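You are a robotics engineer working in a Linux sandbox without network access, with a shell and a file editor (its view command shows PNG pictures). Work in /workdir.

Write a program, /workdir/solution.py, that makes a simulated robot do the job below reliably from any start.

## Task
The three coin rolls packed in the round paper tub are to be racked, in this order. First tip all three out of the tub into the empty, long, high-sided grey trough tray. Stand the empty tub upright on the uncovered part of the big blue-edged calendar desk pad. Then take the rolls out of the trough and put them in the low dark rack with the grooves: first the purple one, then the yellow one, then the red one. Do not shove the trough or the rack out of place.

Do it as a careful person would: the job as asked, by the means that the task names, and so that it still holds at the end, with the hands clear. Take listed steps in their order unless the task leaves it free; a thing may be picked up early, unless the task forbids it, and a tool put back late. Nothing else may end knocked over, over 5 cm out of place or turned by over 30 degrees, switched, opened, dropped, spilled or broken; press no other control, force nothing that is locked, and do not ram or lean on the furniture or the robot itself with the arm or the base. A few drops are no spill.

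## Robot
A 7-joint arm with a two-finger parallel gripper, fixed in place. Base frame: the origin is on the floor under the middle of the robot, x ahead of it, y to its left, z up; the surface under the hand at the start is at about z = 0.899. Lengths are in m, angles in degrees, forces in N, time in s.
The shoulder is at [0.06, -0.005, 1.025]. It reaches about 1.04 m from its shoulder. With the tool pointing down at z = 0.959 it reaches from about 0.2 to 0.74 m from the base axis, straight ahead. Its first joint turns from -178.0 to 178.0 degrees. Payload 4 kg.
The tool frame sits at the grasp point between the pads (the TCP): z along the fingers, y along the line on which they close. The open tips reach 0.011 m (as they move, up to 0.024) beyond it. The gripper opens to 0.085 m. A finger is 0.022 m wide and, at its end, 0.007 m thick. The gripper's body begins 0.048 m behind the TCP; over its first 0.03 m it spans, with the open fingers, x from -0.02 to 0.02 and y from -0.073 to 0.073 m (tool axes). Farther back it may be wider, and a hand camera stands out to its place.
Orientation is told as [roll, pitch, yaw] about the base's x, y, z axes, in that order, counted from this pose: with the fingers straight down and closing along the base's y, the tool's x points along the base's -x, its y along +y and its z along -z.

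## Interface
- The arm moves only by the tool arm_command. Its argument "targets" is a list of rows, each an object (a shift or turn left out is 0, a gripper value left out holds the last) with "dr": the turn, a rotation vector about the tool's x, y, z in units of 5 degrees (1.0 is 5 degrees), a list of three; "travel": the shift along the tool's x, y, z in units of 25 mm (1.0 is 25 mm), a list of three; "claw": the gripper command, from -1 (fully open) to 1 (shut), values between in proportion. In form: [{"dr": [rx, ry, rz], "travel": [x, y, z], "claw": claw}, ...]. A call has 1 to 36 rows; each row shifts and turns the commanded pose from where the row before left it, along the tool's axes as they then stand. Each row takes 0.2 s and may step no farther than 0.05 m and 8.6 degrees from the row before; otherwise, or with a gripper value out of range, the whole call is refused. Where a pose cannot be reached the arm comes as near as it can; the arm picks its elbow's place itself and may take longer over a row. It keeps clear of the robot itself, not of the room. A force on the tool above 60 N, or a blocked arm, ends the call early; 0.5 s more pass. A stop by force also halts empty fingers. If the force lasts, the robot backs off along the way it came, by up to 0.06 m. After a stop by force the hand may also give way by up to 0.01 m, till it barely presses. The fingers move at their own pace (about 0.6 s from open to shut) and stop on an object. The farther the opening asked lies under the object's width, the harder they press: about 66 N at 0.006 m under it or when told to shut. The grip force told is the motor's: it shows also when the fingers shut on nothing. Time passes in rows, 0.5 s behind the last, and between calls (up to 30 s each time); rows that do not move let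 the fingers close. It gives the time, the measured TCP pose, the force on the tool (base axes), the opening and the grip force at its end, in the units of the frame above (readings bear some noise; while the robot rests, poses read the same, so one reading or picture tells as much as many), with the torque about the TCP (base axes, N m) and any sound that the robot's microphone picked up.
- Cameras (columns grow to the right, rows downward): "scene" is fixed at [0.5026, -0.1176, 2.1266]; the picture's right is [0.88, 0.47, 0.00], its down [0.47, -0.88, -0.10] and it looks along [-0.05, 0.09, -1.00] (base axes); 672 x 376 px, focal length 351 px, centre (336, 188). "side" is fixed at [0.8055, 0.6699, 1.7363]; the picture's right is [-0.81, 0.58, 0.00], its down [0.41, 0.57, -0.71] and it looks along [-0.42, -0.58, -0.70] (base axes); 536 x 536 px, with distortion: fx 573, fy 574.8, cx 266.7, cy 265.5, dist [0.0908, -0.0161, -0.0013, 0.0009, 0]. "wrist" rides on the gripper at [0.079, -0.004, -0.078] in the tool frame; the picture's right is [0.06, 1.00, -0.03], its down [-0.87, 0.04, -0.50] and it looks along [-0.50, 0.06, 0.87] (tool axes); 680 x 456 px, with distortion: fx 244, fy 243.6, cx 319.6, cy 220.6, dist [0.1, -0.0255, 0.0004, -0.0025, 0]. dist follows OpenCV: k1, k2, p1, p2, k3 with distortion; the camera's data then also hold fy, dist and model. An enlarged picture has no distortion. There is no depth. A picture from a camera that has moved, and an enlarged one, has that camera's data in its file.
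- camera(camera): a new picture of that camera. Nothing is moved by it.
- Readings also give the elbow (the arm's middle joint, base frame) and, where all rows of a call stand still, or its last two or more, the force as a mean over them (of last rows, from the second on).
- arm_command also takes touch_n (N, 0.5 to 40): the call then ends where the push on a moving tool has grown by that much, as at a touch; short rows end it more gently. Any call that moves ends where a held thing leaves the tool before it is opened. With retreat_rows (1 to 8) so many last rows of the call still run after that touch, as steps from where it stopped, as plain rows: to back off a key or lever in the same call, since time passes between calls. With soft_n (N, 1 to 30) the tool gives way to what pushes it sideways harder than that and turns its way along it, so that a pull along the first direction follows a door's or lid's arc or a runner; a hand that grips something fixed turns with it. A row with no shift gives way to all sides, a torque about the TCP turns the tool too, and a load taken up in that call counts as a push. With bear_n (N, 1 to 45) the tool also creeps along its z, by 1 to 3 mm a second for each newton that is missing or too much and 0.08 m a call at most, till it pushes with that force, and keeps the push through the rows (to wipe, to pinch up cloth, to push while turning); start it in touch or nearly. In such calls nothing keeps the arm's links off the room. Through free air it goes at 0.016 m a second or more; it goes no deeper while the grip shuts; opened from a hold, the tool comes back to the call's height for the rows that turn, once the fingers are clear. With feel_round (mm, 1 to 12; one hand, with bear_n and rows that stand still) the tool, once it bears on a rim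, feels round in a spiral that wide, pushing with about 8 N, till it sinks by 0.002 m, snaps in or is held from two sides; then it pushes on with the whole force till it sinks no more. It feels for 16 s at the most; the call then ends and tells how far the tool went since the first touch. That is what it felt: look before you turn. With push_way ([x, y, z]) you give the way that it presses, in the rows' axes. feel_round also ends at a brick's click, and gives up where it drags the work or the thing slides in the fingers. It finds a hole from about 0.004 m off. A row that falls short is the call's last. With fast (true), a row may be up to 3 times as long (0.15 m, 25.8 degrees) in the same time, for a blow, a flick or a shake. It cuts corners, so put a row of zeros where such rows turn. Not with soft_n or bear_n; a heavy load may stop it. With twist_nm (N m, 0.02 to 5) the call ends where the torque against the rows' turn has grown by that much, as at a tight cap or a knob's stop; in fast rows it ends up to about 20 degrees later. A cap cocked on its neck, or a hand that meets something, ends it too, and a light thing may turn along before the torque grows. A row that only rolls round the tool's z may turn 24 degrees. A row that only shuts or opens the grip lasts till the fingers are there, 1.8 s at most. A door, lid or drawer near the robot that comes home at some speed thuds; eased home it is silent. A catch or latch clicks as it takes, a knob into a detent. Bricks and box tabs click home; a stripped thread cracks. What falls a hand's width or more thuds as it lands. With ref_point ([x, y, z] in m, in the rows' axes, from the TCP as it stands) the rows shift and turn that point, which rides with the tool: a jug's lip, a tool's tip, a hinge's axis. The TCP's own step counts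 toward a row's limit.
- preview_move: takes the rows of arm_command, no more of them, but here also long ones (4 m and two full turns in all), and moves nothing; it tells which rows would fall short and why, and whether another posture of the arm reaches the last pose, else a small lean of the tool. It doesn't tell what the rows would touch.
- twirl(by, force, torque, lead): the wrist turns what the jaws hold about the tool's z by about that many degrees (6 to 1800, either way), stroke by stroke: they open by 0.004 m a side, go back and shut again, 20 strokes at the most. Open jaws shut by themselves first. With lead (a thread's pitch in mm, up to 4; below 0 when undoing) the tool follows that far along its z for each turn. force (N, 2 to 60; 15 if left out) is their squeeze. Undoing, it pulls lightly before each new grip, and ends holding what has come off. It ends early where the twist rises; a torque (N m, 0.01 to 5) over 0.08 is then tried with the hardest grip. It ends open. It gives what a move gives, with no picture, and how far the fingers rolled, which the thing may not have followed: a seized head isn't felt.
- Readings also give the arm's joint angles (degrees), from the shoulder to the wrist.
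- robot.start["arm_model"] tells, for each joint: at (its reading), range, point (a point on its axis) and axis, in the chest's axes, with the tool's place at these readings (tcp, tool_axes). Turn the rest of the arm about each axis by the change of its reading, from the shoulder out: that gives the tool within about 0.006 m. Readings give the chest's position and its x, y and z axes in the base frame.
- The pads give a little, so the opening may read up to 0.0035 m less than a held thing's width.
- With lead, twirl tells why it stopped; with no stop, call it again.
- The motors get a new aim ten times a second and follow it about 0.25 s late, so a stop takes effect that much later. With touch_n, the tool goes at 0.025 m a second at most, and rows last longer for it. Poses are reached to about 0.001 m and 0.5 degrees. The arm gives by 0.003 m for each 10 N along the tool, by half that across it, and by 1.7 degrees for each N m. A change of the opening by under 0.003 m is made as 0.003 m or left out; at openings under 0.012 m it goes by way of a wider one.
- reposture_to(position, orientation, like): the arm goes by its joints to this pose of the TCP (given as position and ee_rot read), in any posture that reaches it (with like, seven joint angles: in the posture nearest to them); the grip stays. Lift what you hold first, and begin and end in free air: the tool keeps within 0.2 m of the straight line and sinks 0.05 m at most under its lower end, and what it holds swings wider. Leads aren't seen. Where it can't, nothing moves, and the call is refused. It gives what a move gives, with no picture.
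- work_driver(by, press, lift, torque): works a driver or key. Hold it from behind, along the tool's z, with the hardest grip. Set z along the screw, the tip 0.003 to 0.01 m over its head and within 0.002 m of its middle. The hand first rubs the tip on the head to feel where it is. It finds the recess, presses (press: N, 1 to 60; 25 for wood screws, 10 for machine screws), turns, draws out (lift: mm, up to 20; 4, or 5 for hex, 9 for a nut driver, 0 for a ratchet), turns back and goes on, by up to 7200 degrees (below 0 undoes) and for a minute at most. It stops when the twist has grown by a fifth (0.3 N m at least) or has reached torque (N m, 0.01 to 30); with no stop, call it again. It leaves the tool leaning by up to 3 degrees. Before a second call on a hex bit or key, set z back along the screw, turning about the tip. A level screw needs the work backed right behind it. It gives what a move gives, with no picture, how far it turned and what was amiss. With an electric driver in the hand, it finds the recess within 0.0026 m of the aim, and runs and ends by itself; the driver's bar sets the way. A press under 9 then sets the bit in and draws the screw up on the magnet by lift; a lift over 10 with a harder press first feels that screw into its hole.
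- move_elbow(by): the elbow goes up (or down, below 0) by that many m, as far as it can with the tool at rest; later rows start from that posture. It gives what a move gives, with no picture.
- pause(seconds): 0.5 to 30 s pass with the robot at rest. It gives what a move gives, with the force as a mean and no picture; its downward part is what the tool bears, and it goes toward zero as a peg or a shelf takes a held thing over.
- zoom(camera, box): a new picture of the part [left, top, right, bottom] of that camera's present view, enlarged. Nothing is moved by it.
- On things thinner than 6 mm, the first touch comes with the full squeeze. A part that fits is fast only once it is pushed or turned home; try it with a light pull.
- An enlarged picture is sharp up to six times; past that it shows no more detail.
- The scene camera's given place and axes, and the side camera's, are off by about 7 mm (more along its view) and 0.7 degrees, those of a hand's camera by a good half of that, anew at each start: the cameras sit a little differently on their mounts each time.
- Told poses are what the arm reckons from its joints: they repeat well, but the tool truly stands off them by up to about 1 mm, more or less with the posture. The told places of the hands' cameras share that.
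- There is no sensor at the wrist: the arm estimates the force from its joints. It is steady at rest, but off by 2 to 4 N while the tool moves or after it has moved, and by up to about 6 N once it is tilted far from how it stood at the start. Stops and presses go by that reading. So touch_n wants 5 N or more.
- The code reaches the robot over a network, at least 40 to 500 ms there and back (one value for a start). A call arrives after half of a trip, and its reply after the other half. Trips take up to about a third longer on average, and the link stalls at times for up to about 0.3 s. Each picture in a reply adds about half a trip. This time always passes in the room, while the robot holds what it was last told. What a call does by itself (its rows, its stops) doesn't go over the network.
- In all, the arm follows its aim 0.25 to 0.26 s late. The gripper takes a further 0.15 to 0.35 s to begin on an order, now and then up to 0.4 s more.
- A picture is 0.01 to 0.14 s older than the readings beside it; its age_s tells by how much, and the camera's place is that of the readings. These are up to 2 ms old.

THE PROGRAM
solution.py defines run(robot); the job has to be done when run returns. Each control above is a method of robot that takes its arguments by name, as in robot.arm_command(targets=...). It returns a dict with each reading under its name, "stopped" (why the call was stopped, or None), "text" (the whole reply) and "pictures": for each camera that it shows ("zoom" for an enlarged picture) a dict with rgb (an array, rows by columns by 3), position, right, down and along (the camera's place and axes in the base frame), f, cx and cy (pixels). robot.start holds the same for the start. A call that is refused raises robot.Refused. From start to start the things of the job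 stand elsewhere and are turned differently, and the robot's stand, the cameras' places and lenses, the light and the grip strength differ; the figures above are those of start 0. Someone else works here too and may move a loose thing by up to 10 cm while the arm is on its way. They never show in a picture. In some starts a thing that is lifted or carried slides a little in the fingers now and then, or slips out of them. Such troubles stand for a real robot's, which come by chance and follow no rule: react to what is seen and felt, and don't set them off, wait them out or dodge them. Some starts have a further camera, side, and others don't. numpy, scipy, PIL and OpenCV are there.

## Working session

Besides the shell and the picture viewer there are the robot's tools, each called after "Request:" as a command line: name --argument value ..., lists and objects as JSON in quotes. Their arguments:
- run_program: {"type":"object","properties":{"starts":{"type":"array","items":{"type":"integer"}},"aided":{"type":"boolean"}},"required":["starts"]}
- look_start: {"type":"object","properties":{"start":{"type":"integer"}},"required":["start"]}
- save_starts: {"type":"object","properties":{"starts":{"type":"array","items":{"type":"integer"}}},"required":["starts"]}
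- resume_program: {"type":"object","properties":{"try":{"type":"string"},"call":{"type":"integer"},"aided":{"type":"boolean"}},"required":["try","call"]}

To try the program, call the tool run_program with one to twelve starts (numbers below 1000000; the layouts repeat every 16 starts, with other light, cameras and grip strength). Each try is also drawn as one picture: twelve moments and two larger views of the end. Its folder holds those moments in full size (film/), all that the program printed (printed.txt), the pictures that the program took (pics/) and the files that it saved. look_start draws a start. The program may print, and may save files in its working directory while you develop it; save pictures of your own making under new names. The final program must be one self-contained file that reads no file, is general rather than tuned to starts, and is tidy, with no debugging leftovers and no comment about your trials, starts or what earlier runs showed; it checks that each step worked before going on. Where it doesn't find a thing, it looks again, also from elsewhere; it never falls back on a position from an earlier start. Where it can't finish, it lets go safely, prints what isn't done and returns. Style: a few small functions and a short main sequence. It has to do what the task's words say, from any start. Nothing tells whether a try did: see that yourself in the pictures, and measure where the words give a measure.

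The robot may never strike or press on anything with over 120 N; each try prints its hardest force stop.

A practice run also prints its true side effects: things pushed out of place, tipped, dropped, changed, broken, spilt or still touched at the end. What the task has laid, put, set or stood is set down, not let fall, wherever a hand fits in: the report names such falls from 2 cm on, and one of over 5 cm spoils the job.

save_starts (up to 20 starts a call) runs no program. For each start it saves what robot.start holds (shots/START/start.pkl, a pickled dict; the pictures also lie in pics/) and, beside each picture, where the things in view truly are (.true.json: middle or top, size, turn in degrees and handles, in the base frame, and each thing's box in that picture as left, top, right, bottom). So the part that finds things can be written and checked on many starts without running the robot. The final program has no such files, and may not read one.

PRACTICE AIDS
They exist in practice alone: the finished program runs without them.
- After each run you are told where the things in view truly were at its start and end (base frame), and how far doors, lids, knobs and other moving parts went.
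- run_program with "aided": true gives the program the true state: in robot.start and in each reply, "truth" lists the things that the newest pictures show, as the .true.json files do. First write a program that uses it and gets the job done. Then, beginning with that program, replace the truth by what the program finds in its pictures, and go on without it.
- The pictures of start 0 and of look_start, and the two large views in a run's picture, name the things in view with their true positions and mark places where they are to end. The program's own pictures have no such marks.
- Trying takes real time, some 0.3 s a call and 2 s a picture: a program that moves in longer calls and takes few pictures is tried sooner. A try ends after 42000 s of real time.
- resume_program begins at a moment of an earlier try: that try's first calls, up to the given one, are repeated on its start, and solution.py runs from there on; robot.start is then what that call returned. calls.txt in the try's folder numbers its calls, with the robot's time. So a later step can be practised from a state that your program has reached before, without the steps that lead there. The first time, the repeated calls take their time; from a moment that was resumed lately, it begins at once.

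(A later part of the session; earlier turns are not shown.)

```bash
cd /workdir && ls dev && cat dev/main_v10.py
```

```text
common.py
e1.py
e2.py
e3.py
e4.py
e5.py
e6.py
e7.py
ends.py
geo.py
hooks.py
lib0.py
m1.py
main.py
main_v1.py
main_v10.py
main_v2.py
main_v3.py
main_v4.py
main_v5.py
main_v6.py
main_v7.py
main_v8.py
main_v9.py
mk.sh
mont.py
ortho.py
p1.py
p10.py
p11.py
p12.py
p13.py
p14.py
p14a.py
p15.py
p16.py
p17.py
p18.py
p2.py
p3.py
p4.py
p5.py
p6.py
p7.py
p8.py
p9.py
plan.py
pm.py
sm.py
sum.sh
t1.py
t10.py
t11.py
t12.py
t13.py
t14.py
t15.py
t16.py
t17.py
t18.py
t19.py
t2.py
t20.py
t21.py
t22.py
t23.py
t3.py
t4.py
t5.py
t6.py
t7.py
t8.py
t9.py
"""Tip three coin rolls from a tub into a trough, stand the tub on the desk pad, rack the rolls.

Lengths are in metres and angles in degrees. A pose is (position, rotation matrix) of the tool.
"""
import itertools
from collections import namedtuple

import cv2
import numpy as np
from scipy.optimize import least_squares
from scipy.spatial.transform import Rotation as Rot

Thing = namedtuple("Thing", "name length width height least_match")
Kind = namedtuple("Kind", "name length radius hues saturation")
Place = namedtuple("Place", "foot yaw")
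Roll = namedtuple("Roll", "kind centre axis")
Style = namedtuple("Style", "endwise firm leans shifts depths plays")
Grasp = namedtuple("Grasp", "pose opening width endwise held firm")

TUB = Thing("tub", 0.105, 0.105, 0.069, 1.45)
TROUGH = Thing("trough", 0.300, 0.142, 0.049, 1.75)
RACK = Thing("rack", 0.300, 0.125, 0.018, 2.1)
KINDS = (Kind("purple", 0.057, 0.0130, (-112, -40), 0.135),
         Kind("yellow", 0.060, 0.0117, (32, 80), 0.22),
         Kind("red", 0.069, 0.0107, (-30, 30), 0.28))
WALL, FLOOR, PAD, RIB, GROOVE = 0.003, 0.004, 0.003, 0.012, 0.037
ROUGH_COUNTER, FLYING_LEVEL, CARRYING_HEIGHT = 0.9, 1.12, 0.092
UP = np.array([0.0, 0.0, 1.0])
SHOULDER = np.array([0.06, 0.0, 0.0])
DOWN = np.diag([-1.0, 1.0, -1.0])
CELL = 0.003


class Trouble(Exception):
    """A step of the job cannot be done."""


# ---------------------------------------------------------------- geometry

def heading(angle):
    return np.array([np.cos(np.radians(angle)), np.sin(np.radians(angle)), 0.0])


def bearing(v):
    return np.degrees(np.arctan2(v[1], v[0]))


def wrap(angle, low=-180, span=360):
    return (angle - low) % span + low


def turn(axis, angle):
    return Rot.from_rotvec(angle * np.asarray(axis, float), degrees=True).as_matrix()


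def at_height(p, z):
    return np.array([p[0], p[1], z])


def apart(a, b):
    return np.linalg.norm((a - b)[..., :2], axis=-1)


def raised(pose, by):
    return pose[0] + by * UP, pose[1]


def backed(pose, by):
    return pose[0] - by * pose[1][:, 2], pose[1]


def local(points, place):
    return (points - place.foot) @ turn(UP, place.yaw)


def same_place(a, b):
    return apart(a.foot, b.foot) < 0.009 and abs(wrap(a.yaw - b.yaw, -90, 180)) < 2.3


def azimuth(p):
    return bearing(p - SHOULDER)


def leaning(R):
    """The rotation vector that takes the tool from pointing straight down to pointing as R does."""
    axis = np.cross(-UP, R[:, 2])
    return axis * np.arctan2(np.linalg.norm(axis), -R[2, 2]) / (np.linalg.norm(axis) + 1e-12)


def wrist_angle(pose):
    p, R = pose
    return wrap(bearing(Rot.from_rotvec(-leaning(R)).apply(R[:, 0])) - azimuth(p))


def path(start, goal):
    """Poses on the straight line from start to goal that do not wind up the wrist."""
    a, b = (np.r_[p, wrist_angle((p, R)), leaning(R)] for p, R in (start, goal))
    return [(x[:3], Rot.from_rotvec(x[4:]).as_matrix() @ turn(UP, azimuth(x[:3]) + x[3] - 180) @ DOWN)
            for x in np.linspace(a, b, int(abs(b[3] - a[3]) / 45) + 2)[1:]]


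def aloft(pose):
    """The pose drawn in to an easy reach and raised clear of all that stands on the counter."""
    p, R = pose
    return at_height(SHOULDER + min(apart(p, SHOULDER), 0.58) * heading(azimuth(p)), max(p[2], FLYING_LEVEL)), R


# ---------------------------------------------------------------- the arm

class Arm:
    """Moves the tool through poses in the base frame."""

    def __init__(self, robot):
        self.robot, self.reply, self.holding = robot, robot.start, False
        self.pose = self.taken_at = self.measured()

    def went_through(self, reply):
        self.reply = reply
        self.holding &= reply["grip_width"] > 0.002 and "left the tool" not in (reply["stopped"] or "")
        return not reply["stopped"]

    def measured(self):
        rotation = Rot.from_euler("xyz", self.reply["ee_rot"], degrees=True).as_matrix()
        return np.array(self.reply["position"]), rotation @ DOWN

    def rows(self, way, step, angle):
        (p, R), rows = self.pose, []
        for q, Q in way:
            spin = Rot.from_matrix(R.T @ Q).as_rotvec(degrees=True)
            count = int(max(np.linalg.norm(q - p) / step, np.linalg.norm(spin) / angle)) + 1
            for _ in range(count):
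                rows.append({"dr": (spin / count / 5).tolist(),
                             "travel": (R.T @ (q - p) / count / 0.025).tolist()})
                R = R @ turn(spin, 1 / count)
            p, R = q, Q
        return rows

    def preview(self, way):
        return self.robot.preview_move(targets=self.rows(way, 9, 999))["text"]

    def reaches(self, way):
        return "fall short" not in self.preview(way)

    def follow(self, way, step=0.035, angle=7, **options):
        """Go through the poses; tells whether the last one was reached."""
        rows = self.rows(way, step, angle)
        for i in range(0, len(rows), 36):
            if not self.went_through(self.robot.arm_command(targets=rows[i:i + 36], **options)):
                break
        arrived = not self.reply["stopped"] and np.linalg.norm(self.measured()[0] - way[-1][0]) < 0.006
        self.pose = way[-1] if arrived else self.measured()
        return arrived

    def feel(self, pose):
        """Go gently to the pose or to the first touch; tells how far short of it the tool is."""
        self.follow([pose], step=0.01, touch_n=8)
        return np.linalg.norm(self.pose[0] - pose[0])

    def rise(self, z):
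        if self.pose[0][2] < z - 0.002:
            self.follow([raised(self.pose, z - self.pose[0][2])], step=0.02)

    def swing(self, pose):
        """Go high through the air to the pose, if it can be by the joints, which leaves the elbow up."""
        self.follow([aloft(self.pose)])
        self.rise(FLYING_LEVEL - 0.01)
        try:
            self.went_through(self.robot.reposture_to(
                position=pose[0].tolist(), like=[azimuth(pose[0]), 20, 0, 80, 0, 90, wrist_angle(pose)],
                orientation=Rot.from_matrix(pose[1] @ DOWN).as_euler("xyz", degrees=True).tolist()))
            self.pose = self.measured()
        except self.robot.Refused:
            pass

    def fly(self, pose):
        """Go to the pose from above; tells whether that worked."""
        if "no clear posture" in self.preview(path(self.pose, pose)):
            return False
        self.swing(aloft(pose))
        way = path(self.pose, aloft(pose)) + [pose]
        return self.reaches(way) and self.follow(way)

    def open(self, width):
        self.holding = False
        self.went_through(self.robot.arm_command(targets=[{"claw": max(float(1 - width / 0.0425), -1)}]))

    def close(self):
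        """Shut the fingers; gives the width of what they hold."""
        self.holding, self.taken_at = True, self.pose
        self.went_through(self.robot.arm_command(targets=[{"claw": 1}]))
        return self.reply["grip_width"]

    def carry(self, way, **options):
        """Follow the way only as long as the hand holds something."""
        if not self.holding:
            return False
        arrived = self.follow(way, **options)
        if not self.holding:
            print(f"What the hand held slipped out at {self.reply['clock']:.0f} s.")
        return arrived

    def set_down(self, pose):
        """Lower what is held until it touches, about at the pose, and let go; False if it was lost before."""
        if self.carry([raised(pose, 0.03)]) or self.holding:
            self.feel(raised(pose, -0.004))
        kept = self.holding
        self.open(self.reply["grip_width"] + 0.011)
        return kept

    def put_back(self):
        self.carry(path(self.pose, raised(self.taken_at, 0.08)), step=0.025)
        self.set_down(self.taken_at)


# ---------------------------------------------------------------- pictures

class View:
    """A picture with its camera; mount is a shift and a turn that correct the camera's data."""

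    def __init__(self, picture, mount=np.zeros(6), on_hand=True):
        axes = np.array([picture["right"], picture["down"], picture["along"]]).T
        self.picture, self.on_hand = picture, on_hand
        self.origin = np.array(picture["position"]) + axes @ mount[:3]
        self.axes = axes @ Rot.from_rotvec(mount[3:]).as_matrix()
        self.lens = np.array([[picture["f"], 0, picture["cx"]],
                              [0, picture.get("fy", picture["f"]), picture["cy"]], [0, 0, 1.0]])
        self.dist = np.array(picture.get("dist", np.zeros(5)), float)

    def image(self):
        return np.log(self.picture["rgb"].astype(np.float32) + 12)

    def sample(self, points):
        """Log colours at a 2D array of points; NaN outside the picture and behind the fingers."""
        x, y, depth = np.moveaxis((points - self.origin) @ self.axes, -1, 0)
        x, y = x / depth, y / depth
        k1, k2, p1, p2, _ = self.dist
        r = x * x + y * y
        u = x * (1 + k1 * r + k2 * r * r) + 2 * p1 * x * y + p2 * (r + 2 * x * x)
        v = y * (1 + k1 * r + k2 * r * r) + 2 * p2 * x * y + p1 * (r + 2 * y * y)
        hidden = (depth < 0) | (r > 3) | (self.on_hand & (y > 0.27))
        u = np.where(hidden, -9, u * self.lens[0, 0] + self.lens[0, 2]).astype(np.float32)
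        v = np.where(hidden, -9, v * self.lens[1, 1] + self.lens[1, 2]).astype(np.float32)
        return cv2.remap(self.image(), u, v, cv2.INTER_LINEAR, borderValue=(np.nan,) * 3)

    def flat(self, points):
        """Coordinates of points in the ideal picture of focal length 1."""
        inner = (points - self.origin) @ self.axes
        return inner[:, :2] / inner[:, 2:]

    def on_plane(self, flat, z):
        rays = np.c_[flat, np.ones(len(flat))] @ self.axes.T
        return self.origin + rays * ((z - self.origin[2]) / rays[:, 2])[:, None]


def appearance(image):
    """Brightness, hue and saturation of log colours, all relative to the light surfaces."""
    light = image.mean(-1)
    tint = image - light[..., None]
    usable = image.max(-1) < np.log(262)
    level = np.percentile(light[usable], 75)
    red, green, blue = np.moveaxis(tint - np.median(tint[usable & (light > level - 0.3)], axis=0), -1, 0)
    a, b = 0.816 * (red - (green + blue) / 2), 0.707 * (green - blue)
    return light - level, np.degrees(np.arctan2(b, a)), np.hypot(a, b)


def top_view(views, centre, half, cell=CELL):
    """A level grid of points round centre and the log colours that the views show there."""
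    xs, ys = (np.arange(-h, h, cell) for h in half)
    points = centre + np.stack(np.meshgrid(xs, ys, [0.0], indexing="ij"), -1)[:, :, 0]
    image = views[0].sample(points)
    for view in views[1:]:
        image = np.where(np.isnan(image), view.sample(points), image)
    return points, image


def blur(image, sigma, unseen=0.0):
    return cv2.GaussianBlur(np.nan_to_num(image, nan=unseen).astype(np.float32), (0, 0), sigma)


def blobs(mask):
    """The connected parts of a mask, as arrays of (row, column), largest first."""
    count, labels, stats, _ = cv2.connectedComponentsWithStats(mask.astype(np.uint8))
    order = 1 + np.argsort(-stats[1:count, cv2.CC_STAT_AREA])
    return [np.argwhere(labels == i) for i in order[:10] if stats[i, cv2.CC_STAT_AREA] > 20]


def outline(thing):
    """Points on a thing's rim and their outward normals, about the middle of its foot."""
    if thing is TUB:
        normals = np.array([heading(a) for a in range(0, 360, 3)])
        return normals * thing.width / 2, normals
    half = np.array([thing.length, thing.width]) / 2
    sides = [(half[k % 2] * heading(90 * k) + t * heading(90 * k + 90), heading(90 * k))
             for k in range(4) for t in np.arange(0.005 - half[1 - k % 2], half[1 - k % 2] - 0.004, CELL)]
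    return tuple(np.array(part) for part in zip(*sides))


def search(thing, views, centre, half, avoid=()):
    """The best match of a thing's outline and inside near centre: its score and its place."""
    points, image = top_view(views, centre + thing.height * UP, half)
    light, hue, saturation = appearance(image)
    gx, gy = np.gradient(cv2.GaussianBlur(light, (0, 0), 0.6))
    power = gx * gx + gy * gy + 0.02 ** 2
    straight, slanted = blur((gx * gx - gy * gy) / power, 0.8), blur(2 * gx * gy / power, 0.8)
    around = 0.4 * ((light > -0.35) & (saturation < 0.2))
    if thing is TUB:
        inside = sum(np.minimum(8 * blur(coloured(kind, hue, saturation), 3), 1) for kind in KINDS)
        inside *= 0.05 if views[0].on_hand else 0.3
    elif thing is RACK:
        inside = 0.6 * ((light < -0.6) & (saturation < 0.2))
    else:
        inside = 0.6 * ((light > -0.9) & (saturation < 0.15)) - 0.5 * np.hypot(straight, slanted)
    allowed = np.all([np.isfinite(light)] + [apart(points, p) > 0.06 for p in avoid], axis=0)
    size = int(np.hypot(thing.length, thing.width) / 2 / CELL) + 7

    def gather(field, offsets, weights=1.0):
        kernel = np.zeros((2 * size + 1,) * 2, np.float32)
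        np.add.at(kernel, tuple(np.round(offsets[:, :2] / CELL).astype(int).T + size), weights)
        return cv2.filter2D(field.astype(np.float32), -1, kernel / len(offsets), borderType=cv2.BORDER_CONSTANT)

    matches = []
    for yaw in [0] if thing is TUB else range(0, 180, 4):
        rim, normals = (part @ turn(UP, yaw).T for part in outline(thing))
        nx, ny, _ = normals.T
        score = allowed * (gather(straight, rim, nx * nx - ny * ny) + gather(slanted, rim, 2 * nx * ny)
                           + gather(inside, np.vstack([0.15 * rim, 0.35 * rim, 0.55 * rim]))
                           + gather(around, rim + 0.015 * normals))
        best = np.unravel_index(score.argmax(), score.shape)
        matches.append((score[best], Place(at_height(points[best], centre[2]), yaw)))
    return max(matches, key=lambda match: match[0])


def refine(thing, view, place, steps=(0.0015, 0.0004)):
    """Shift a thing's outline onto the picture's edges: the place, and the share that is on one."""
    offsets = 0.0004 * np.arange(-60, 61)
    for step in steps:
        rim, normals = (part @ turn(UP, place.yaw).T for part in outline(thing))
        facing_away = ((view.origin - place.foot - rim) * normals).sum(1) < 0
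        points = place.foot + rim + np.outer(facing_away | (thing is TUB), thing.height * UP)
        profiles = blur(view.sample(points[:, None] + offsets[:, None] * normals[:, None]).mean(-1), 1.5, np.nan)
        reach = 3 if thing is TUB else 7
        rise = np.roll(profiles, -reach, axis=1) - np.roll(profiles, reach, axis=1)
< truncated lines 418-768 >
..._ups = (0.07, 0.07, 0.095, 0.12) if lengthwise else (0.05, 0.05, 0.058, 0.065)
    shell = np.array([(0.056 - 0.2 * depth) * heading(a) - depth * UP
                      for a in range(0, 360, 10) for depth in np.linspace(0, TUB.height, 12)])
    way = []
    for tilt in (0, 20, 40, 60, 72, 82, 90, 97, 107, 115):
        rotation = turn(UP, direction + veer) @ turn([0, 1, 0], tilt)
        lip = aim - heading(direction + veer) * np.interp(tilt, (0, 85, 100, 115), run_ups)
        for height in np.arange(np.interp(tilt, (0, 30, 60, 82), (0.15, 0.125, 0.08, 0.03)), 0.2, 0.002):
            rim = lip + height * UP - TUB.width / 2 * rotation[:, 0]
            pose = holding(pinch, rim, rotation)
            solid = np.vstack([placed(shell, (rim, rotation)), placed(np.vstack([fingers(0), HAND_BODY]), pose)])
            if work.clearance(solid, trough.foot) > 0.008:
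                break
        way.append(pose)
    return way


def packing(work, view, foot):
    """The bearing of the rolls that lie in the tub, or None if it is empty."""
    inside, total = foot + 0.025 * UP, 0j
    for kind in KINDS:
        sighting = work.sighting(kind, view, inside, 0.04)
        if sighting:
            seen = view.on_plane(sighting[1], inside[2])
            total += np.sqrt(len(seen)) * np.exp(2j * np.radians(bearing(long_axis(seen))))
    return np.degrees(np.angle(total)) / 2 if total else None


def tub_plans(work, packed):
    """Ways to handle the tub, best first: the pinch, the pose that takes it, and the pour."""
    foot = work.places[TUB].foot
    facing = azimuth(foot) - 40 if packed is None else wrap(packed + 90, azimuth(foot) - 130, 180)
    for skew, slant, veer in itertools.product((0, 180, -25, 25, -60, 60), (33, 41, 24), (0, -10)):
        pinch = rim_pinch(slant)
        pose = holding(pinch, foot + TUB.height * UP, turn(UP, facing + skew))
        if work.clearance(placed(np.vstack([fingers(0.019), HAND_BODY]), pose), foot) > 0.003:
            pour = [raised(pose, 0.08)] * 2 if packed is None else pouring_way(work, pinch, veer)
            yield pinch, pose, pour
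            yield pinch, pose, pour[:-1]


def take_tub(work, packed):
    """Pinch the tub's wall in a way that lets it be tipped, and lift it; gives the pour, or None."""
    arm, foot = work.arm, work.places[TUB].foot
    arm.open(0.019)
    for pinch, pose, pour in tub_plans(work, packed):
        hover, lifted = (foot + TUB.height * UP - pose[1] @ [0.03, 0.02, 0.125], pose[1]), raised(pose, 0.08)
        if arm.fly(hover) and arm.reaches([pose, lifted] + path(lifted, pour[0]) + pour[1:]):
            work.pinch = pinch
            break
    else:
        raise Trouble("the tub cannot be handled where it stands")
    if work.still_there(TUB):
        arm.follow([(pose[0] + 0.05 * UP + 0.12 * at_height(pose[0] - foot, 0), pose[1])])
        if arm.feel(pose) < 0.01:
            arm.close()
        if arm.carry([lifted], step=0.015):
            return pour
        arm.open(0.018)
    return None


def held_tub(work):
    """The place of the upright tub in the hand."""
    offset, rotation = work.pinch
    return Place(placed(-offset @ rotation, work.arm.pose) - TUB.height * UP, 0)


def tip_out(work, pour):
    """Tip the held tub, slowly where the rolls leave it, and right it; tells whether it is empty."""
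    arm = work.arm
    if arm.carry(pour[1:6], angle=5):
        arm.carry(pour[6:], step=0.008, angle=0.5)
    return (arm.carry([raised(arm.pose, 0.04), raised(pour[3], 0.04), pour[0]])
            and packing(work, work.view(), held_tub(work).foot) is None)


def empty_tub(work):
    """Tip the rolls into the trough. If that is not possible at once, put the tub back and start anew."""
    arm, doubted = work.arm, None
    for _ in range(6):
        work.locate(TROUGH)
        packed = packing(work, work.locate(TUB), work.places[TUB].foot)
        if packed is None:
            return
        pour = take_tub(work, packed)
        if not pour:
            continue
        if arm.carry(path(arm.pose, pour[0]), step=0.025, angle=6):
            if not (work.still_there(TROUGH) or doubted and same_place(doubted, work.places[TROUGH])):
                doubted = work.places[TROUGH]
            elif tip_out(work, pour):
                return
        arm.put_back()
        work.places[TUB] = held_tub(work)
    raise Trouble("the tub could not be emptied")


def stand_tub(work):
    """Act and look until the empty tub has been set down on the bare pad and is seen standing there."""
    arm, spot = work.arm, next(work.pad_spots())
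    for _ in range(5):
        stood = False
        if arm.holding or take_tub(work, None):
            stand = holding(work.pinch, spot + TUB.height * UP, turn(UP, azimuth(spot) - 80))
            arm.carry(path(arm.pose, raised(stand, 0.06)))
            stood = arm.set_down(stand)
            work.places[TUB] = held_tub(work)
        if packing(work, work.locate(TUB), work.places[TUB].foot) is not None:
            empty_tub(work)
        elif stood and apart(work.places[TUB].foot, spot) < 0.03:
            return
    raise Trouble("the tub could not be stood on the pad")


# ---------------------------------------------------------------- the rolls

ROOMY = ((0.007, 0), (0.004, 0), (0.005, -0.002), (0.005, 0.002))
STYLES = (Style(True, True, (8, 16, 26), (0.003, 0.006), (0.006, 0.003), ROOMY),
          Style(False, True, (12,), (0.01,), (0.006, 0.003, 0.0015), ROOMY),
          Style(False, False, (12, 24, 34, 44), (0.012,), (0.002, -0.001), ((0.0015, 0),)))


def both_ways(amounts):
    return [0] + [sign * amount for amount in amounts for sign in (-1, 1)]


def best_first(options):
    return [option for _, option in sorted(options, key=lambda pair: -pair[0])]


def frames(axis, endwise, leans):
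    """Tool rotations that close on a roll's ends or sides, each with its lean about the roll."""
    down = axis * axis[2] - UP
    for sign, lean in itertools.product((1, -1), both_ways(leans)):
        z = turn(axis, lean) @ down / np.linalg.norm(down)
        y = sign * (axis if endwise else np.cross(axis, z))
        yield np.c_[np.cross(y, z), y, z], lean


def awkwardness(work, pose):
    """A cost for hanging the hand's body low, stretching the arm far or winding the wrist to its end."""
    low = work.counter + 0.1 - placed(HAND_BODY, pose)[:, 2].min()
    far = apart(backed(pose, 0.23)[0], SHOULDER) - 0.62
    return 0.02 * max(low, 0) + 0.03 * max(far, 0) + 1e-4 * max(abs(wrist_angle(pose)) - 150, 0)


def grasps(work, kind):
    """The grasps of a roll that are clear of everything else, best first."""
    roll, others, options = work.rolls[kind], work.besides(kind), []
    for style in STYLES:
        if options and not style.firm:
            break
        width = kind.length if style.endwise else 2 * kind.radius
        for play, slide in style.plays:
            hand = np.vstack([fingers(width + 2 * play), fingers(width), HAND_BODY])
            for (R, lean), shift, depth in itertools.product(
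                    frames(roll.axis, style.endwise, style.leans), both_ways(style.shifts), style.depths):
                held = np.array([shift, 0, fingertip(width) - depth])
                pose = roll.centre - R @ held + slide * R[:, 1], R
                gap = work.clearance(placed(hand, pose), roll.centre, others)
                if gap > (0.0005 if style.firm else -0.007):
                    merit = (min(gap, 0.004 if style.firm else 0.001) + 0.3 * (play - abs(slide) + depth)
                             + 0.001 * style.endwise - 0.1 * abs(shift) - 3e-5 * abs(lean) - awkwardness(work, pose))
                    options.append((merit, Grasp(pose, width + 2 * play, width, style.endwise, held, style.firm)))
    return best_first(options)


def groove_poses(work, kind, grasp, racked):
    """Tool poses that lay the held roll in a free groove, best first."""
    rack, options = work.places[RACK], []
    hand = np.vstack([fingers(grasp.width), fingers(grasp.width + 0.01), HAND_BODY])
    for offset in GROOVE * (np.arange(8) - 3.5):
        centre = rack.foot + offset * heading(rack.yaw) + (FLOOR + kind.radius) * UP
        if any(apart(roll.centre, centre) < 0.03 for roll in racked):
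            continue
        for R, lean in frames(heading(rack.yaw + 90), grasp.endwise, (12, 24, 36)):
            pose = centre - R @ grasp.held, R
            gap = work.clearance(placed(hand, pose), centre, racked)
            if gap > -0.006:
                merit = (min(gap, 0.003) - 0.3 * offset ** 2 - 0.01 * apart(centre, SHOULDER) - 5e-5 * abs(lean)
                         - 1e-5 * abs(wrist_angle(pose) - wrist_angle(grasp.pose)) - awkwardness(work, pose))
                options.append((merit, pose))
    return best_first(options)


def carry_over_groove(work, kind, grasp):
    """Bring the held roll over the best groove within reach; gives the pose that lays it in."""
    arm = work.arm
    for goal in groove_poses(work, kind, grasp, work.besides(kind))[:40]:
        way = path(arm.pose, (at_height(goal[0], work.counter + CARRYING_HEIGHT), goal[1]))
        if arm.reaches(way + [goal]):
            arm.carry(way, step=0.03)
            return goal
    raise Trouble("no groove is within reach")


def choose_grasp(work, kind, sightings):
    """Hover over a roll and fit the rolls again from there; gives the best grasp, or None."""
    arm = work.arm
    first = next((g for g in grasps(work, kind)[:200]
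                  if arm.fly(raised(backed(g.pose, 0.06), 0.035)) and arm.reaches([g.pose])), None)
    if not first:
        return None
    arm.open(first.opening if first.endwise else 0.07)
    view = work.view()
    for other, sighting in sightings.items():
        centre = work.rolls[other].centre
        second = work.sighting(other, view, centre, 0.03)
        roll, share = fit_roll(other, [sighting, second], work.rest(other, centre)) if second else (None, 0)
        if share > 0.5:
            work.rolls[other] = roll
        elif other is kind:
            return None
    return next((g for g in grasps(work, kind)
                 if g.pose[1][:, 1] @ first.pose[1][:, 1] > 0.9 and arm.reaches([g.pose])), None)


def take_roll(arm, grasp):
    """Close the hand on a roll; tells whether it holds it as planned."""
    arm.open(grasp.opening)
    arm.follow([backed(grasp.pose, 0.06)])
    if arm.feel(grasp.pose) < 0.007:
        arm.follow([grasp.pose])
        if abs(arm.close() - grasp.width) < 0.005:
            return True
    arm.open(grasp.opening)
    arm.follow([backed(arm.pose, 0.02)])
    return False


def lay_in_rack(work, kind, grasp):
    """Carry the held roll to a groove; tells whether it stayed in the hand until it was set down there."""
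    arm, goal = work.arm, work.arm.taken_at
    if arm.carry([(at_height(arm.pose[0], work.counter + CARRYING_HEIGHT), arm.pose[1])], step=0.015):
        goal = carry_over_groove(work, kind, grasp)
        if arm.holding and not work.still_there(RACK):
            work.note_rolls(work.locate(RACK), work.places[RACK].foot)
            goal = carry_over_groove(work, kind, grasp)
    laid = arm.set_down(goal)
    work.rolls[kind] = work.rolls[kind]._replace(centre=placed(grasp.held, arm.pose))
    arm.follow([backed(arm.pose, 0.02)])
    return laid


def lay_flat(work, roll):
    """Take a roll that stands on end by its top, and tilt it until it lies down towards the trough's middle."""
    arm, ahead = work.arm, heading(bearing(work.places[TROUGH].foot - roll.centre))
    edge = roll.centre + roll.kind.radius * ahead - (roll.kind.length / 2 - 0.002) * UP
    top = roll.centre + (roll.kind.length / 2 + 0.011) * UP
    R = min((R for R, _ in frames(ahead, False, ())), key=lambda R: abs(wrist_angle((top, R))))
    tilts = [turn(np.cross(UP, ahead), angle) for angle in (15, 30, 45)]
    width = 2 * roll.kind.radius
    if arm.fly((top + 0.07 * UP, R)) and take_roll(arm, Grasp((top, R), width + 0.02, width, False, None, False)):
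        arm.carry([(edge + tilt @ (top + 0.002 * UP - edge), tilt @ R) for tilt in tilts], angle=4)
        arm.open(width + 0.01)


def make_room(work, kind, sightings):
    """Shift a hemmed-in roll, or the last one in its way, towards the middle of the trough."""
    arm, roll, middle = work.arm, work.rolls[kind], work.places[TROUGH].foot
    ahead = heading(bearing(roll.axis) + 90)
    ahead *= np.sign(ahead @ (middle - roll.centre))
    for other in sorted(work.besides(kind), key=lambda other: other.centre @ ahead):
        if 0 < (other.centre - roll.centre) @ ahead < 0.045 and apart(other.centre, roll.centre) < 0.065:
            roll = other
    grasp = choose_grasp(work, roll.kind, sightings)
    if grasp and take_roll(arm, grasp):
        p, R = arm.pose
        shift = 0.022 * ahead + np.clip(roll.axis @ (middle - p), -0.025, 0.025) * at_height(roll.axis, 0)
        arm.carry([(p + 0.005 * UP + share * shift, R) for share in (0.1, 1)], step=0.008)
        arm.feel((p + shift, R))
        arm.open(grasp.opening)
        arm.follow([backed(arm.pose, 0.02)])


def rack_roll(work, kind):
    """Look and act until the roll has been set down in a groove and is seen lying there."""
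    hemmed_in = laid = False
    for _ in range(12):
        sightings = work.find_roll(kind)
        roll = work.rolls[kind]
        if abs(roll.axis[2]) > 0.9:
            lay_flat(work, roll)
        elif laid and work.is_racked(kind):
            return
        elif work.holder(roll.centre) is TROUGH and (hemmed_in or not any(g.firm for g in grasps(work, kind))):
            make_room(work, kind, sightings)
            hemmed_in = False
        else:
            grasp = choose_grasp(work, kind, sightings)
            hemmed_in = grasp and not take_roll(work.arm, grasp)
            if work.arm.holding:
                laid = lay_in_rack(work, kind, grasp)
    raise Trouble(f"the {kind.name} roll could not be racked")


def rack_rolls(work):
    """Rack the rolls in their order, then lay back any that the last picture shows out of its groove."""
    work.locate(RACK)
    for kind in KINDS:
        rack_roll(work, kind)
    for kind in KINDS:
        if not work.is_racked(kind):
            rack_roll(work, kind)


# ---------------------------------------------------------------- the job

def run(robot):
    work = Workplace(robot)
    steps = [("measuring the counter", Workplace.survey),
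             ("tipping the rolls into the trough", empty_tub),
             ("standing the tub on the desk pad", stand_tub),
             ("racking the rolls", rack_rolls)]
    for done, (_, step) in enumerate(steps):
        try:
            step(work)
        except (Trouble, robot.Refused) as trouble:
            print(f"Stopped: {trouble}. Not done: {', '.join(name for name, _ in steps[done:])}.")
            break
    if work.arm.holding:
        work.arm.put_back()
    work.arm.rise(work.counter + 0.13)
```

```bash
cd /workdir && diff dev/main_v10.py dev/main.py; cat dev/hooks.py; cat dev/p13.py dev/p15.py
```

```text
205a206
>             self.follow([(self.measured()[0], self.pose[1])])  # stop pressing, or the opening fingers drag
812,813c813,815
<           Style(False, True, (12,), (0.01,), (0.006, 0.003, 0.0015), ROOMY),
<           Style(False, False, (12, 24, 34, 44), (0.012,), (0.002, -0.001), ((0.0015, 0),)))
---
>           Style(False, True, (12,), (0.01,), (0.006, 0.003), ROOMY),
>           Style(False, False, (12, 24), (0.012,), (0.0035, 0.002), ((0.004, 0), (0.0015, 0))))
> STROKE = 0.02
832a835,839
> def least_wound(position, choices):
>     """Of the frames, the rotation that keeps the wrist nearest the middle of its range."""
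>     return min((R for R, _ in choices), key=lambda R: abs(wrist_angle((position, R))))
> 
> 
943c950
<     R = min((R for R, _ in frames(ahead, False, ())), key=lambda R: abs(wrist_angle((top, R))))
---
>     R = least_wound(top, frames(ahead, False, ()))
950a958,1000
> def rolling_way(roll, towards):
>     """The level direction across a roll that is nearer to towards."""
>     return heading(wrap(bearing(roll.axis) + 90, bearing(towards) - 90, 180))
> 
> 
> def free_strokes(work, roll, ahead):
>     """For how many strokes, three at most, a roll that lies on the floor has a clear way ahead."""
>     kind, centre, axis = roll
>     if centre[2] > work.rest(kind, centre) + 0.004:
>         return 0
>     front = centre + kind.radius * ahead + np.outer(np.linspace(-0.5, 0.5, 7), kind.length * axis)
>     gaps = [work.clearance(front + count * STROKE / 2 * ahead, centre, work.besides(kind)) for count in (1, 2, 3)]
>     return int(np.sum(np.minimum.accumulate(gaps) > -0.006))
> 
> 
> def roll_along(arm, roll, ahead, strokes):
>     """Press the fingertips lightly on a roll and stroke it, so that it rolls ahead by half of each stroke."""
>     top = roll.centre + (roll.kind.radius + fingertip(0.015)) * UP + 0.002 * ahead
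>     R = least_wound(top, frames(np.cross(ahead, UP), True, ()))
>     arm.open(0.015)
>     if not arm.fly((top + 0.05 * UP + 0.008 * ahead, R)):
>         return
>     for _ in range(strokes):
>         if arm.feel((top - 0.007 * UP, R)) > 0.011:
>             return
>         pressed, top = arm.pose[0] - 0.003 * UP, top + 0.4 * STROKE * ahead
>         end = pressed + STROKE * ahead
>         arm.follow([(p, R) for p in (pressed, end, end + 0.012 * UP, top + 0.008 * UP)], step=0.004)
> 
> 
> def lift_along(work, roll, ahead, sightings):
>     """Take a roll with the fingertips, just off the floor, and set it down ahead and nearer the middle."""
>     arm, grasp = work.arm, choose_grasp(work, roll.kind, sightings)
>     if grasp and take_roll(arm, grasp):
>         p, R = arm.pose
>         inward = np.clip(roll.axis @ (work.places[TROUGH].foot - p), -0.025, 0.025)
>         shift = 0.022 * ahead + inward * at_height(roll.axis, 0)
>         if arm.carry([(p + 0.005 * UP + share * shift, R) for share in (0.1, 1)], step=0.008):
>             arm.feel((p + shift, R))
>         arm.open(arm.reply["grip_width"] + 0.004)
>         arm.follow([backed(arm.pose, 0.02)])
> 
> 
953,955c1003,1004
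<     arm, roll, middle = work.arm, work.rolls[kind], work.places[TROUGH].foot
<     ahead = heading(bearing(roll.axis) + 90)
<     ahead *= np.sign(ahead @ (middle - roll.centre))
---
>     roll = work.rolls[kind]
>     ahead = rolling_way(roll, work.places[TROUGH].foot - roll.centre)
957c1006
<         if 0 < (other.centre - roll.centre) @ ahead < 0.045 and apart(other.centre, roll.centre) < 0.065:
---
>         if 0 < (other.centre - roll.centre) @ ahead < 0.06 and apart(other.centre, roll.centre) < 0.07:
959,966c1008,1013
<     grasp = choose_grasp(work, roll.kind, sightings)
<     if grasp and take_roll(arm, grasp):
<         p, R = arm.pose
<         shift = 0.022 * ahead + np.clip(roll.axis @ (middle - p), -0.025, 0.025) * at_height(roll.axis, 0)
<         arm.carry([(p + 0.005 * UP + share * shift, R) for share in (0.1, 1)], step=0.008)
<         arm.feel((p + shift, R))
<         arm.open(grasp.opening)
<         arm.follow([backed(arm.pose, 0.02)])
---
>     across = rolling_way(roll, ahead)
>     strokes = free_strokes(work, roll, across)
>     if strokes > 1:
>         roll_along(work.arm, roll, across, strokes)
>     else:
>         lift_along(work, roll, ahead, sightings)


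# ================= development hooks (not part of the final program) =================
import pickle as _pk, time as _time, traceback as _tb
_log=open('log.txt','w'); _T={}; _S=[]; _clock=[0]
_N={'tub':'paper tub','trough':'narrow tray','rack':'coin roll tray','purple':'two euro coin roll','yellow':'one euro coin roll','red':'five cent coin roll'}
np.set_printoptions(precision=1,suppress=True,linewidth=200)
def L(*a): _log.write('%5.1f '%_clock[0]+' '.join(str(x) for x in a)+'\n'); _log.flush()
_print=print
def print(*a): L('PRINT',*a); _print(*a)
class _Proxy:
    def __init__(s,r): s._r=r; s.start=r.start; s.Refused=r.Refused; s.n=0; s.note(r.start,'start')
    def note(s,r,name):
        _clock[0]=r.get('clock',_clock[0]) if hasattr(r,'get') else _clock[0]
        for t in r.get('truth') or []:
            o=_T.get(t['name'])
            if o and t['name'] in _N.values() and 'centre' in o and np.linalg.norm(np.array(o['centre'])-t['centre'])>0.004:
                L('    moved',[k for k in _N if _N[k]==t['name']][0],o['centre'],'->',t['centre'],'yaw',t['yaw'],'tilt',t['tilt']) if (t['name'] in ('narrow tray','coin roll tray') or name!='arm_command' or s.w>0.07 or 'left' in str(r.get('stopped'))) else None
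            _T[t['name']]=t
        s.w=r.get('grip_width',getattr(s,'w',0))
    def __getattr__(s,name):
        f=getattr(s._r,name)
        def g(**k):
            s.n+=1
            try: r=f(**k)
            except s.Refused as e:
                L('  #%d refused'%s.n,name,str(e)[:80]); raise
            s.note(r,name)
            if name=='camera':
                _S.append(dict(n=s.n,cam=k['camera'],pic=r['pictures'][k['camera']],truth=dict(_T),clock=_clock[0]))
                L('  #%d picture %d'%(s.n,len(_S)-1),k['camera'])
            elif name=='preview_move':
                if 'fall short' in r['text']: L('  #%d preview'%s.n,r['text'][17:130])
            elif 'joint angles' in r:
                if 0.002<r['grip_width']<0.009 and 'paper tub' in _T:
                    t=_T['paper tub']; R=Rot.from_euler('xyz',r['ee_rot'],degrees=True).as_matrix()@DOWN
                    L('    tub in hand',1000*R.T@(np.array(t['centre'])-r['position']),'tilt',t['tilt'],'foot',round(1000*(t['foot_top_z'][0]-_T['narrow tray']['foot_top_z'][0])))
                snd=[l for l in r['text'].split('\n') if 'sound' in l]
                L('  #%d'%s.n,name[:6],len(k.get('targets',[])),r['position'],'q',np.round(r['joint angles']).astype(int).tolist(),'w',r['grip_width'],'g',round(r['grasp_force']),'F',r['wrist_force'],('STOP '+r['stopped']) if r['stopped'] else '',*snd)
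            return r
        return g
def _hook(name,show):
    f=globals()[name]
    def g(*a,**k):
        r=f(*a,**k)
        try: show(r,*a,**k)
        except Exception as e: L('hook',name,repr(e))
        return r
    globals()[name]=g
def _perr(thing,p):
    t=_T.get(_N[thing.name])
    if not t: return np.round(p.foot,3),round(p.yaw)
    return 'err',1000*(p.foot[:2]-t['centre'][:2]),round(wrap(p.yaw-t['yaw']-(90 if thing is TROUGH else 0),-90,180),1) if thing is not TUB else ''
def _rerr(r):
    t=_T.get(_N[r.kind.name])
    if not t: return np.round(r.centre,3),round(bearing(r.axis))
    return 'err',1000*(r.centre-t['centre']),round(wrap(bearing(r.axis)-t['yaw'],-90,180),1),'pitch',round(np.degrees(np.arcsin(r.axis[2])))
_hook('search',lambda r,thing,*a,**k:L('E search',thing.name,'%.2f'%r[0],*_perr(thing,r[1])))
_shares=[]
_hook('refine',lambda r,*a,**k:_shares.append(r[1]))
_spot=Workplace.spot
def _sp(self,thing,*a):
    _shares.clear(); r=_spot(self,thing,*a)
    L('E refine',thing.name,'%.2f'%max(_shares),*_perr(thing,self.places[thing])) if r else L('NUDGED? not spotted',thing.name,max(_shares))
    return r
Workplace.spot=_sp
_hook('fit_roll',lambda r,kind,s,*a,**k:L('E roll',kind.name,len(s),'%.2f'%r[1],*_rerr(r[0])))
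_hook('calibrate',lambda r,*a:L('E calib',r and (round(1000*(r[0]-PAD-_T['narrow tray']['foot_top_z'][0]),1) if _T else r[0],r[1]*[1e3,1e3,1e3,57,57,57])))
_hook('bare_pad_spot',lambda r,*a:L('E spot',r is not None and np.round(r,3).tolist(),_T.get('desk pad',{}).get('top')))
def _gshow(r,work,kind):
    roll=work.rolls[kind]; rolls=work.rolls.values()
    g=r[0] if r else None
    L('E grasps',roll.kind.name,len(r),g and ('end' if g.endwise else 'side' if g.firm else 'TIP','open %.0f'%(1000*(g.opening-g.width)),'held',1000*g.held,'lean %.0f'%np.degrees(np.arccos(min(1,-g.pose[1][2,2]))),'wrist %.0f'%wrist_angle(g.pose)),
      'in trough',[(o.kind.name[0],np.round(1000*local(o.centre,work.places[TROUGH])).astype(int).tolist(),round(wrap(bearing(o.axis)-work.places[TROUGH].yaw,0,180))) for o in rolls])
_hook('grasps',_gshow)
_hook('roll_along',lambda r,arm,roll,ahead,n:L('NUDGED rolled',roll.kind.name,n))
_hook('lift_along',lambda r,work,roll,ahead,s:L('NUDGED lifted',roll.kind.name))
_still=Workplace.still_there
def _st(self,thing):
    r=_still(self,thing)
    if not r: L('NUDGED? not still there:',thing.name)
    return r
Workplace.still_there=_st
_hook('lay_flat',lambda r,work,roll:L('NUDGED flat',roll.kind.name))
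_hook('packing',lambda r,*a:L('E packing',r))
_run=run
def run(robot):
    t0=_time.time()
    try: _run(_Proxy(robot))
    except Exception: L('CRASH',' | '.join(l.strip() for l in _tb.format_exc().split('\n') if 'solution.py' in l or 'Error' in l or 'Stop' in l))
    for k,n in _N.items():
        if n in _T: L('END',k,_T[n]['centre'],_T[n]['yaw'],_T[n]['tilt'])
    L('real',round(_time.time()-t0))
    _pk.dump(_S,open('shots.pkl','wb'))

def _run(robot):
    robot.start=dict(robot.start); robot.start['pictures']={c:robot.camera(camera=c)['pictures'][c] for c in ('scene','wrist')}
    work=Workplace(robot); arm=work.arm
    work.survey()
    work.locate(TROUGH)
    rack_rolls(work)

_pw=pouring_way
def pouring_way(work,pinch,veer):
    bias=(-18,-13,14)[int(work.counter*1e6)%3]
    L('NUDGED bias',bias if veer==0 else -14)
    return _pw(work,pinch,bias if veer==0 else -14)
```

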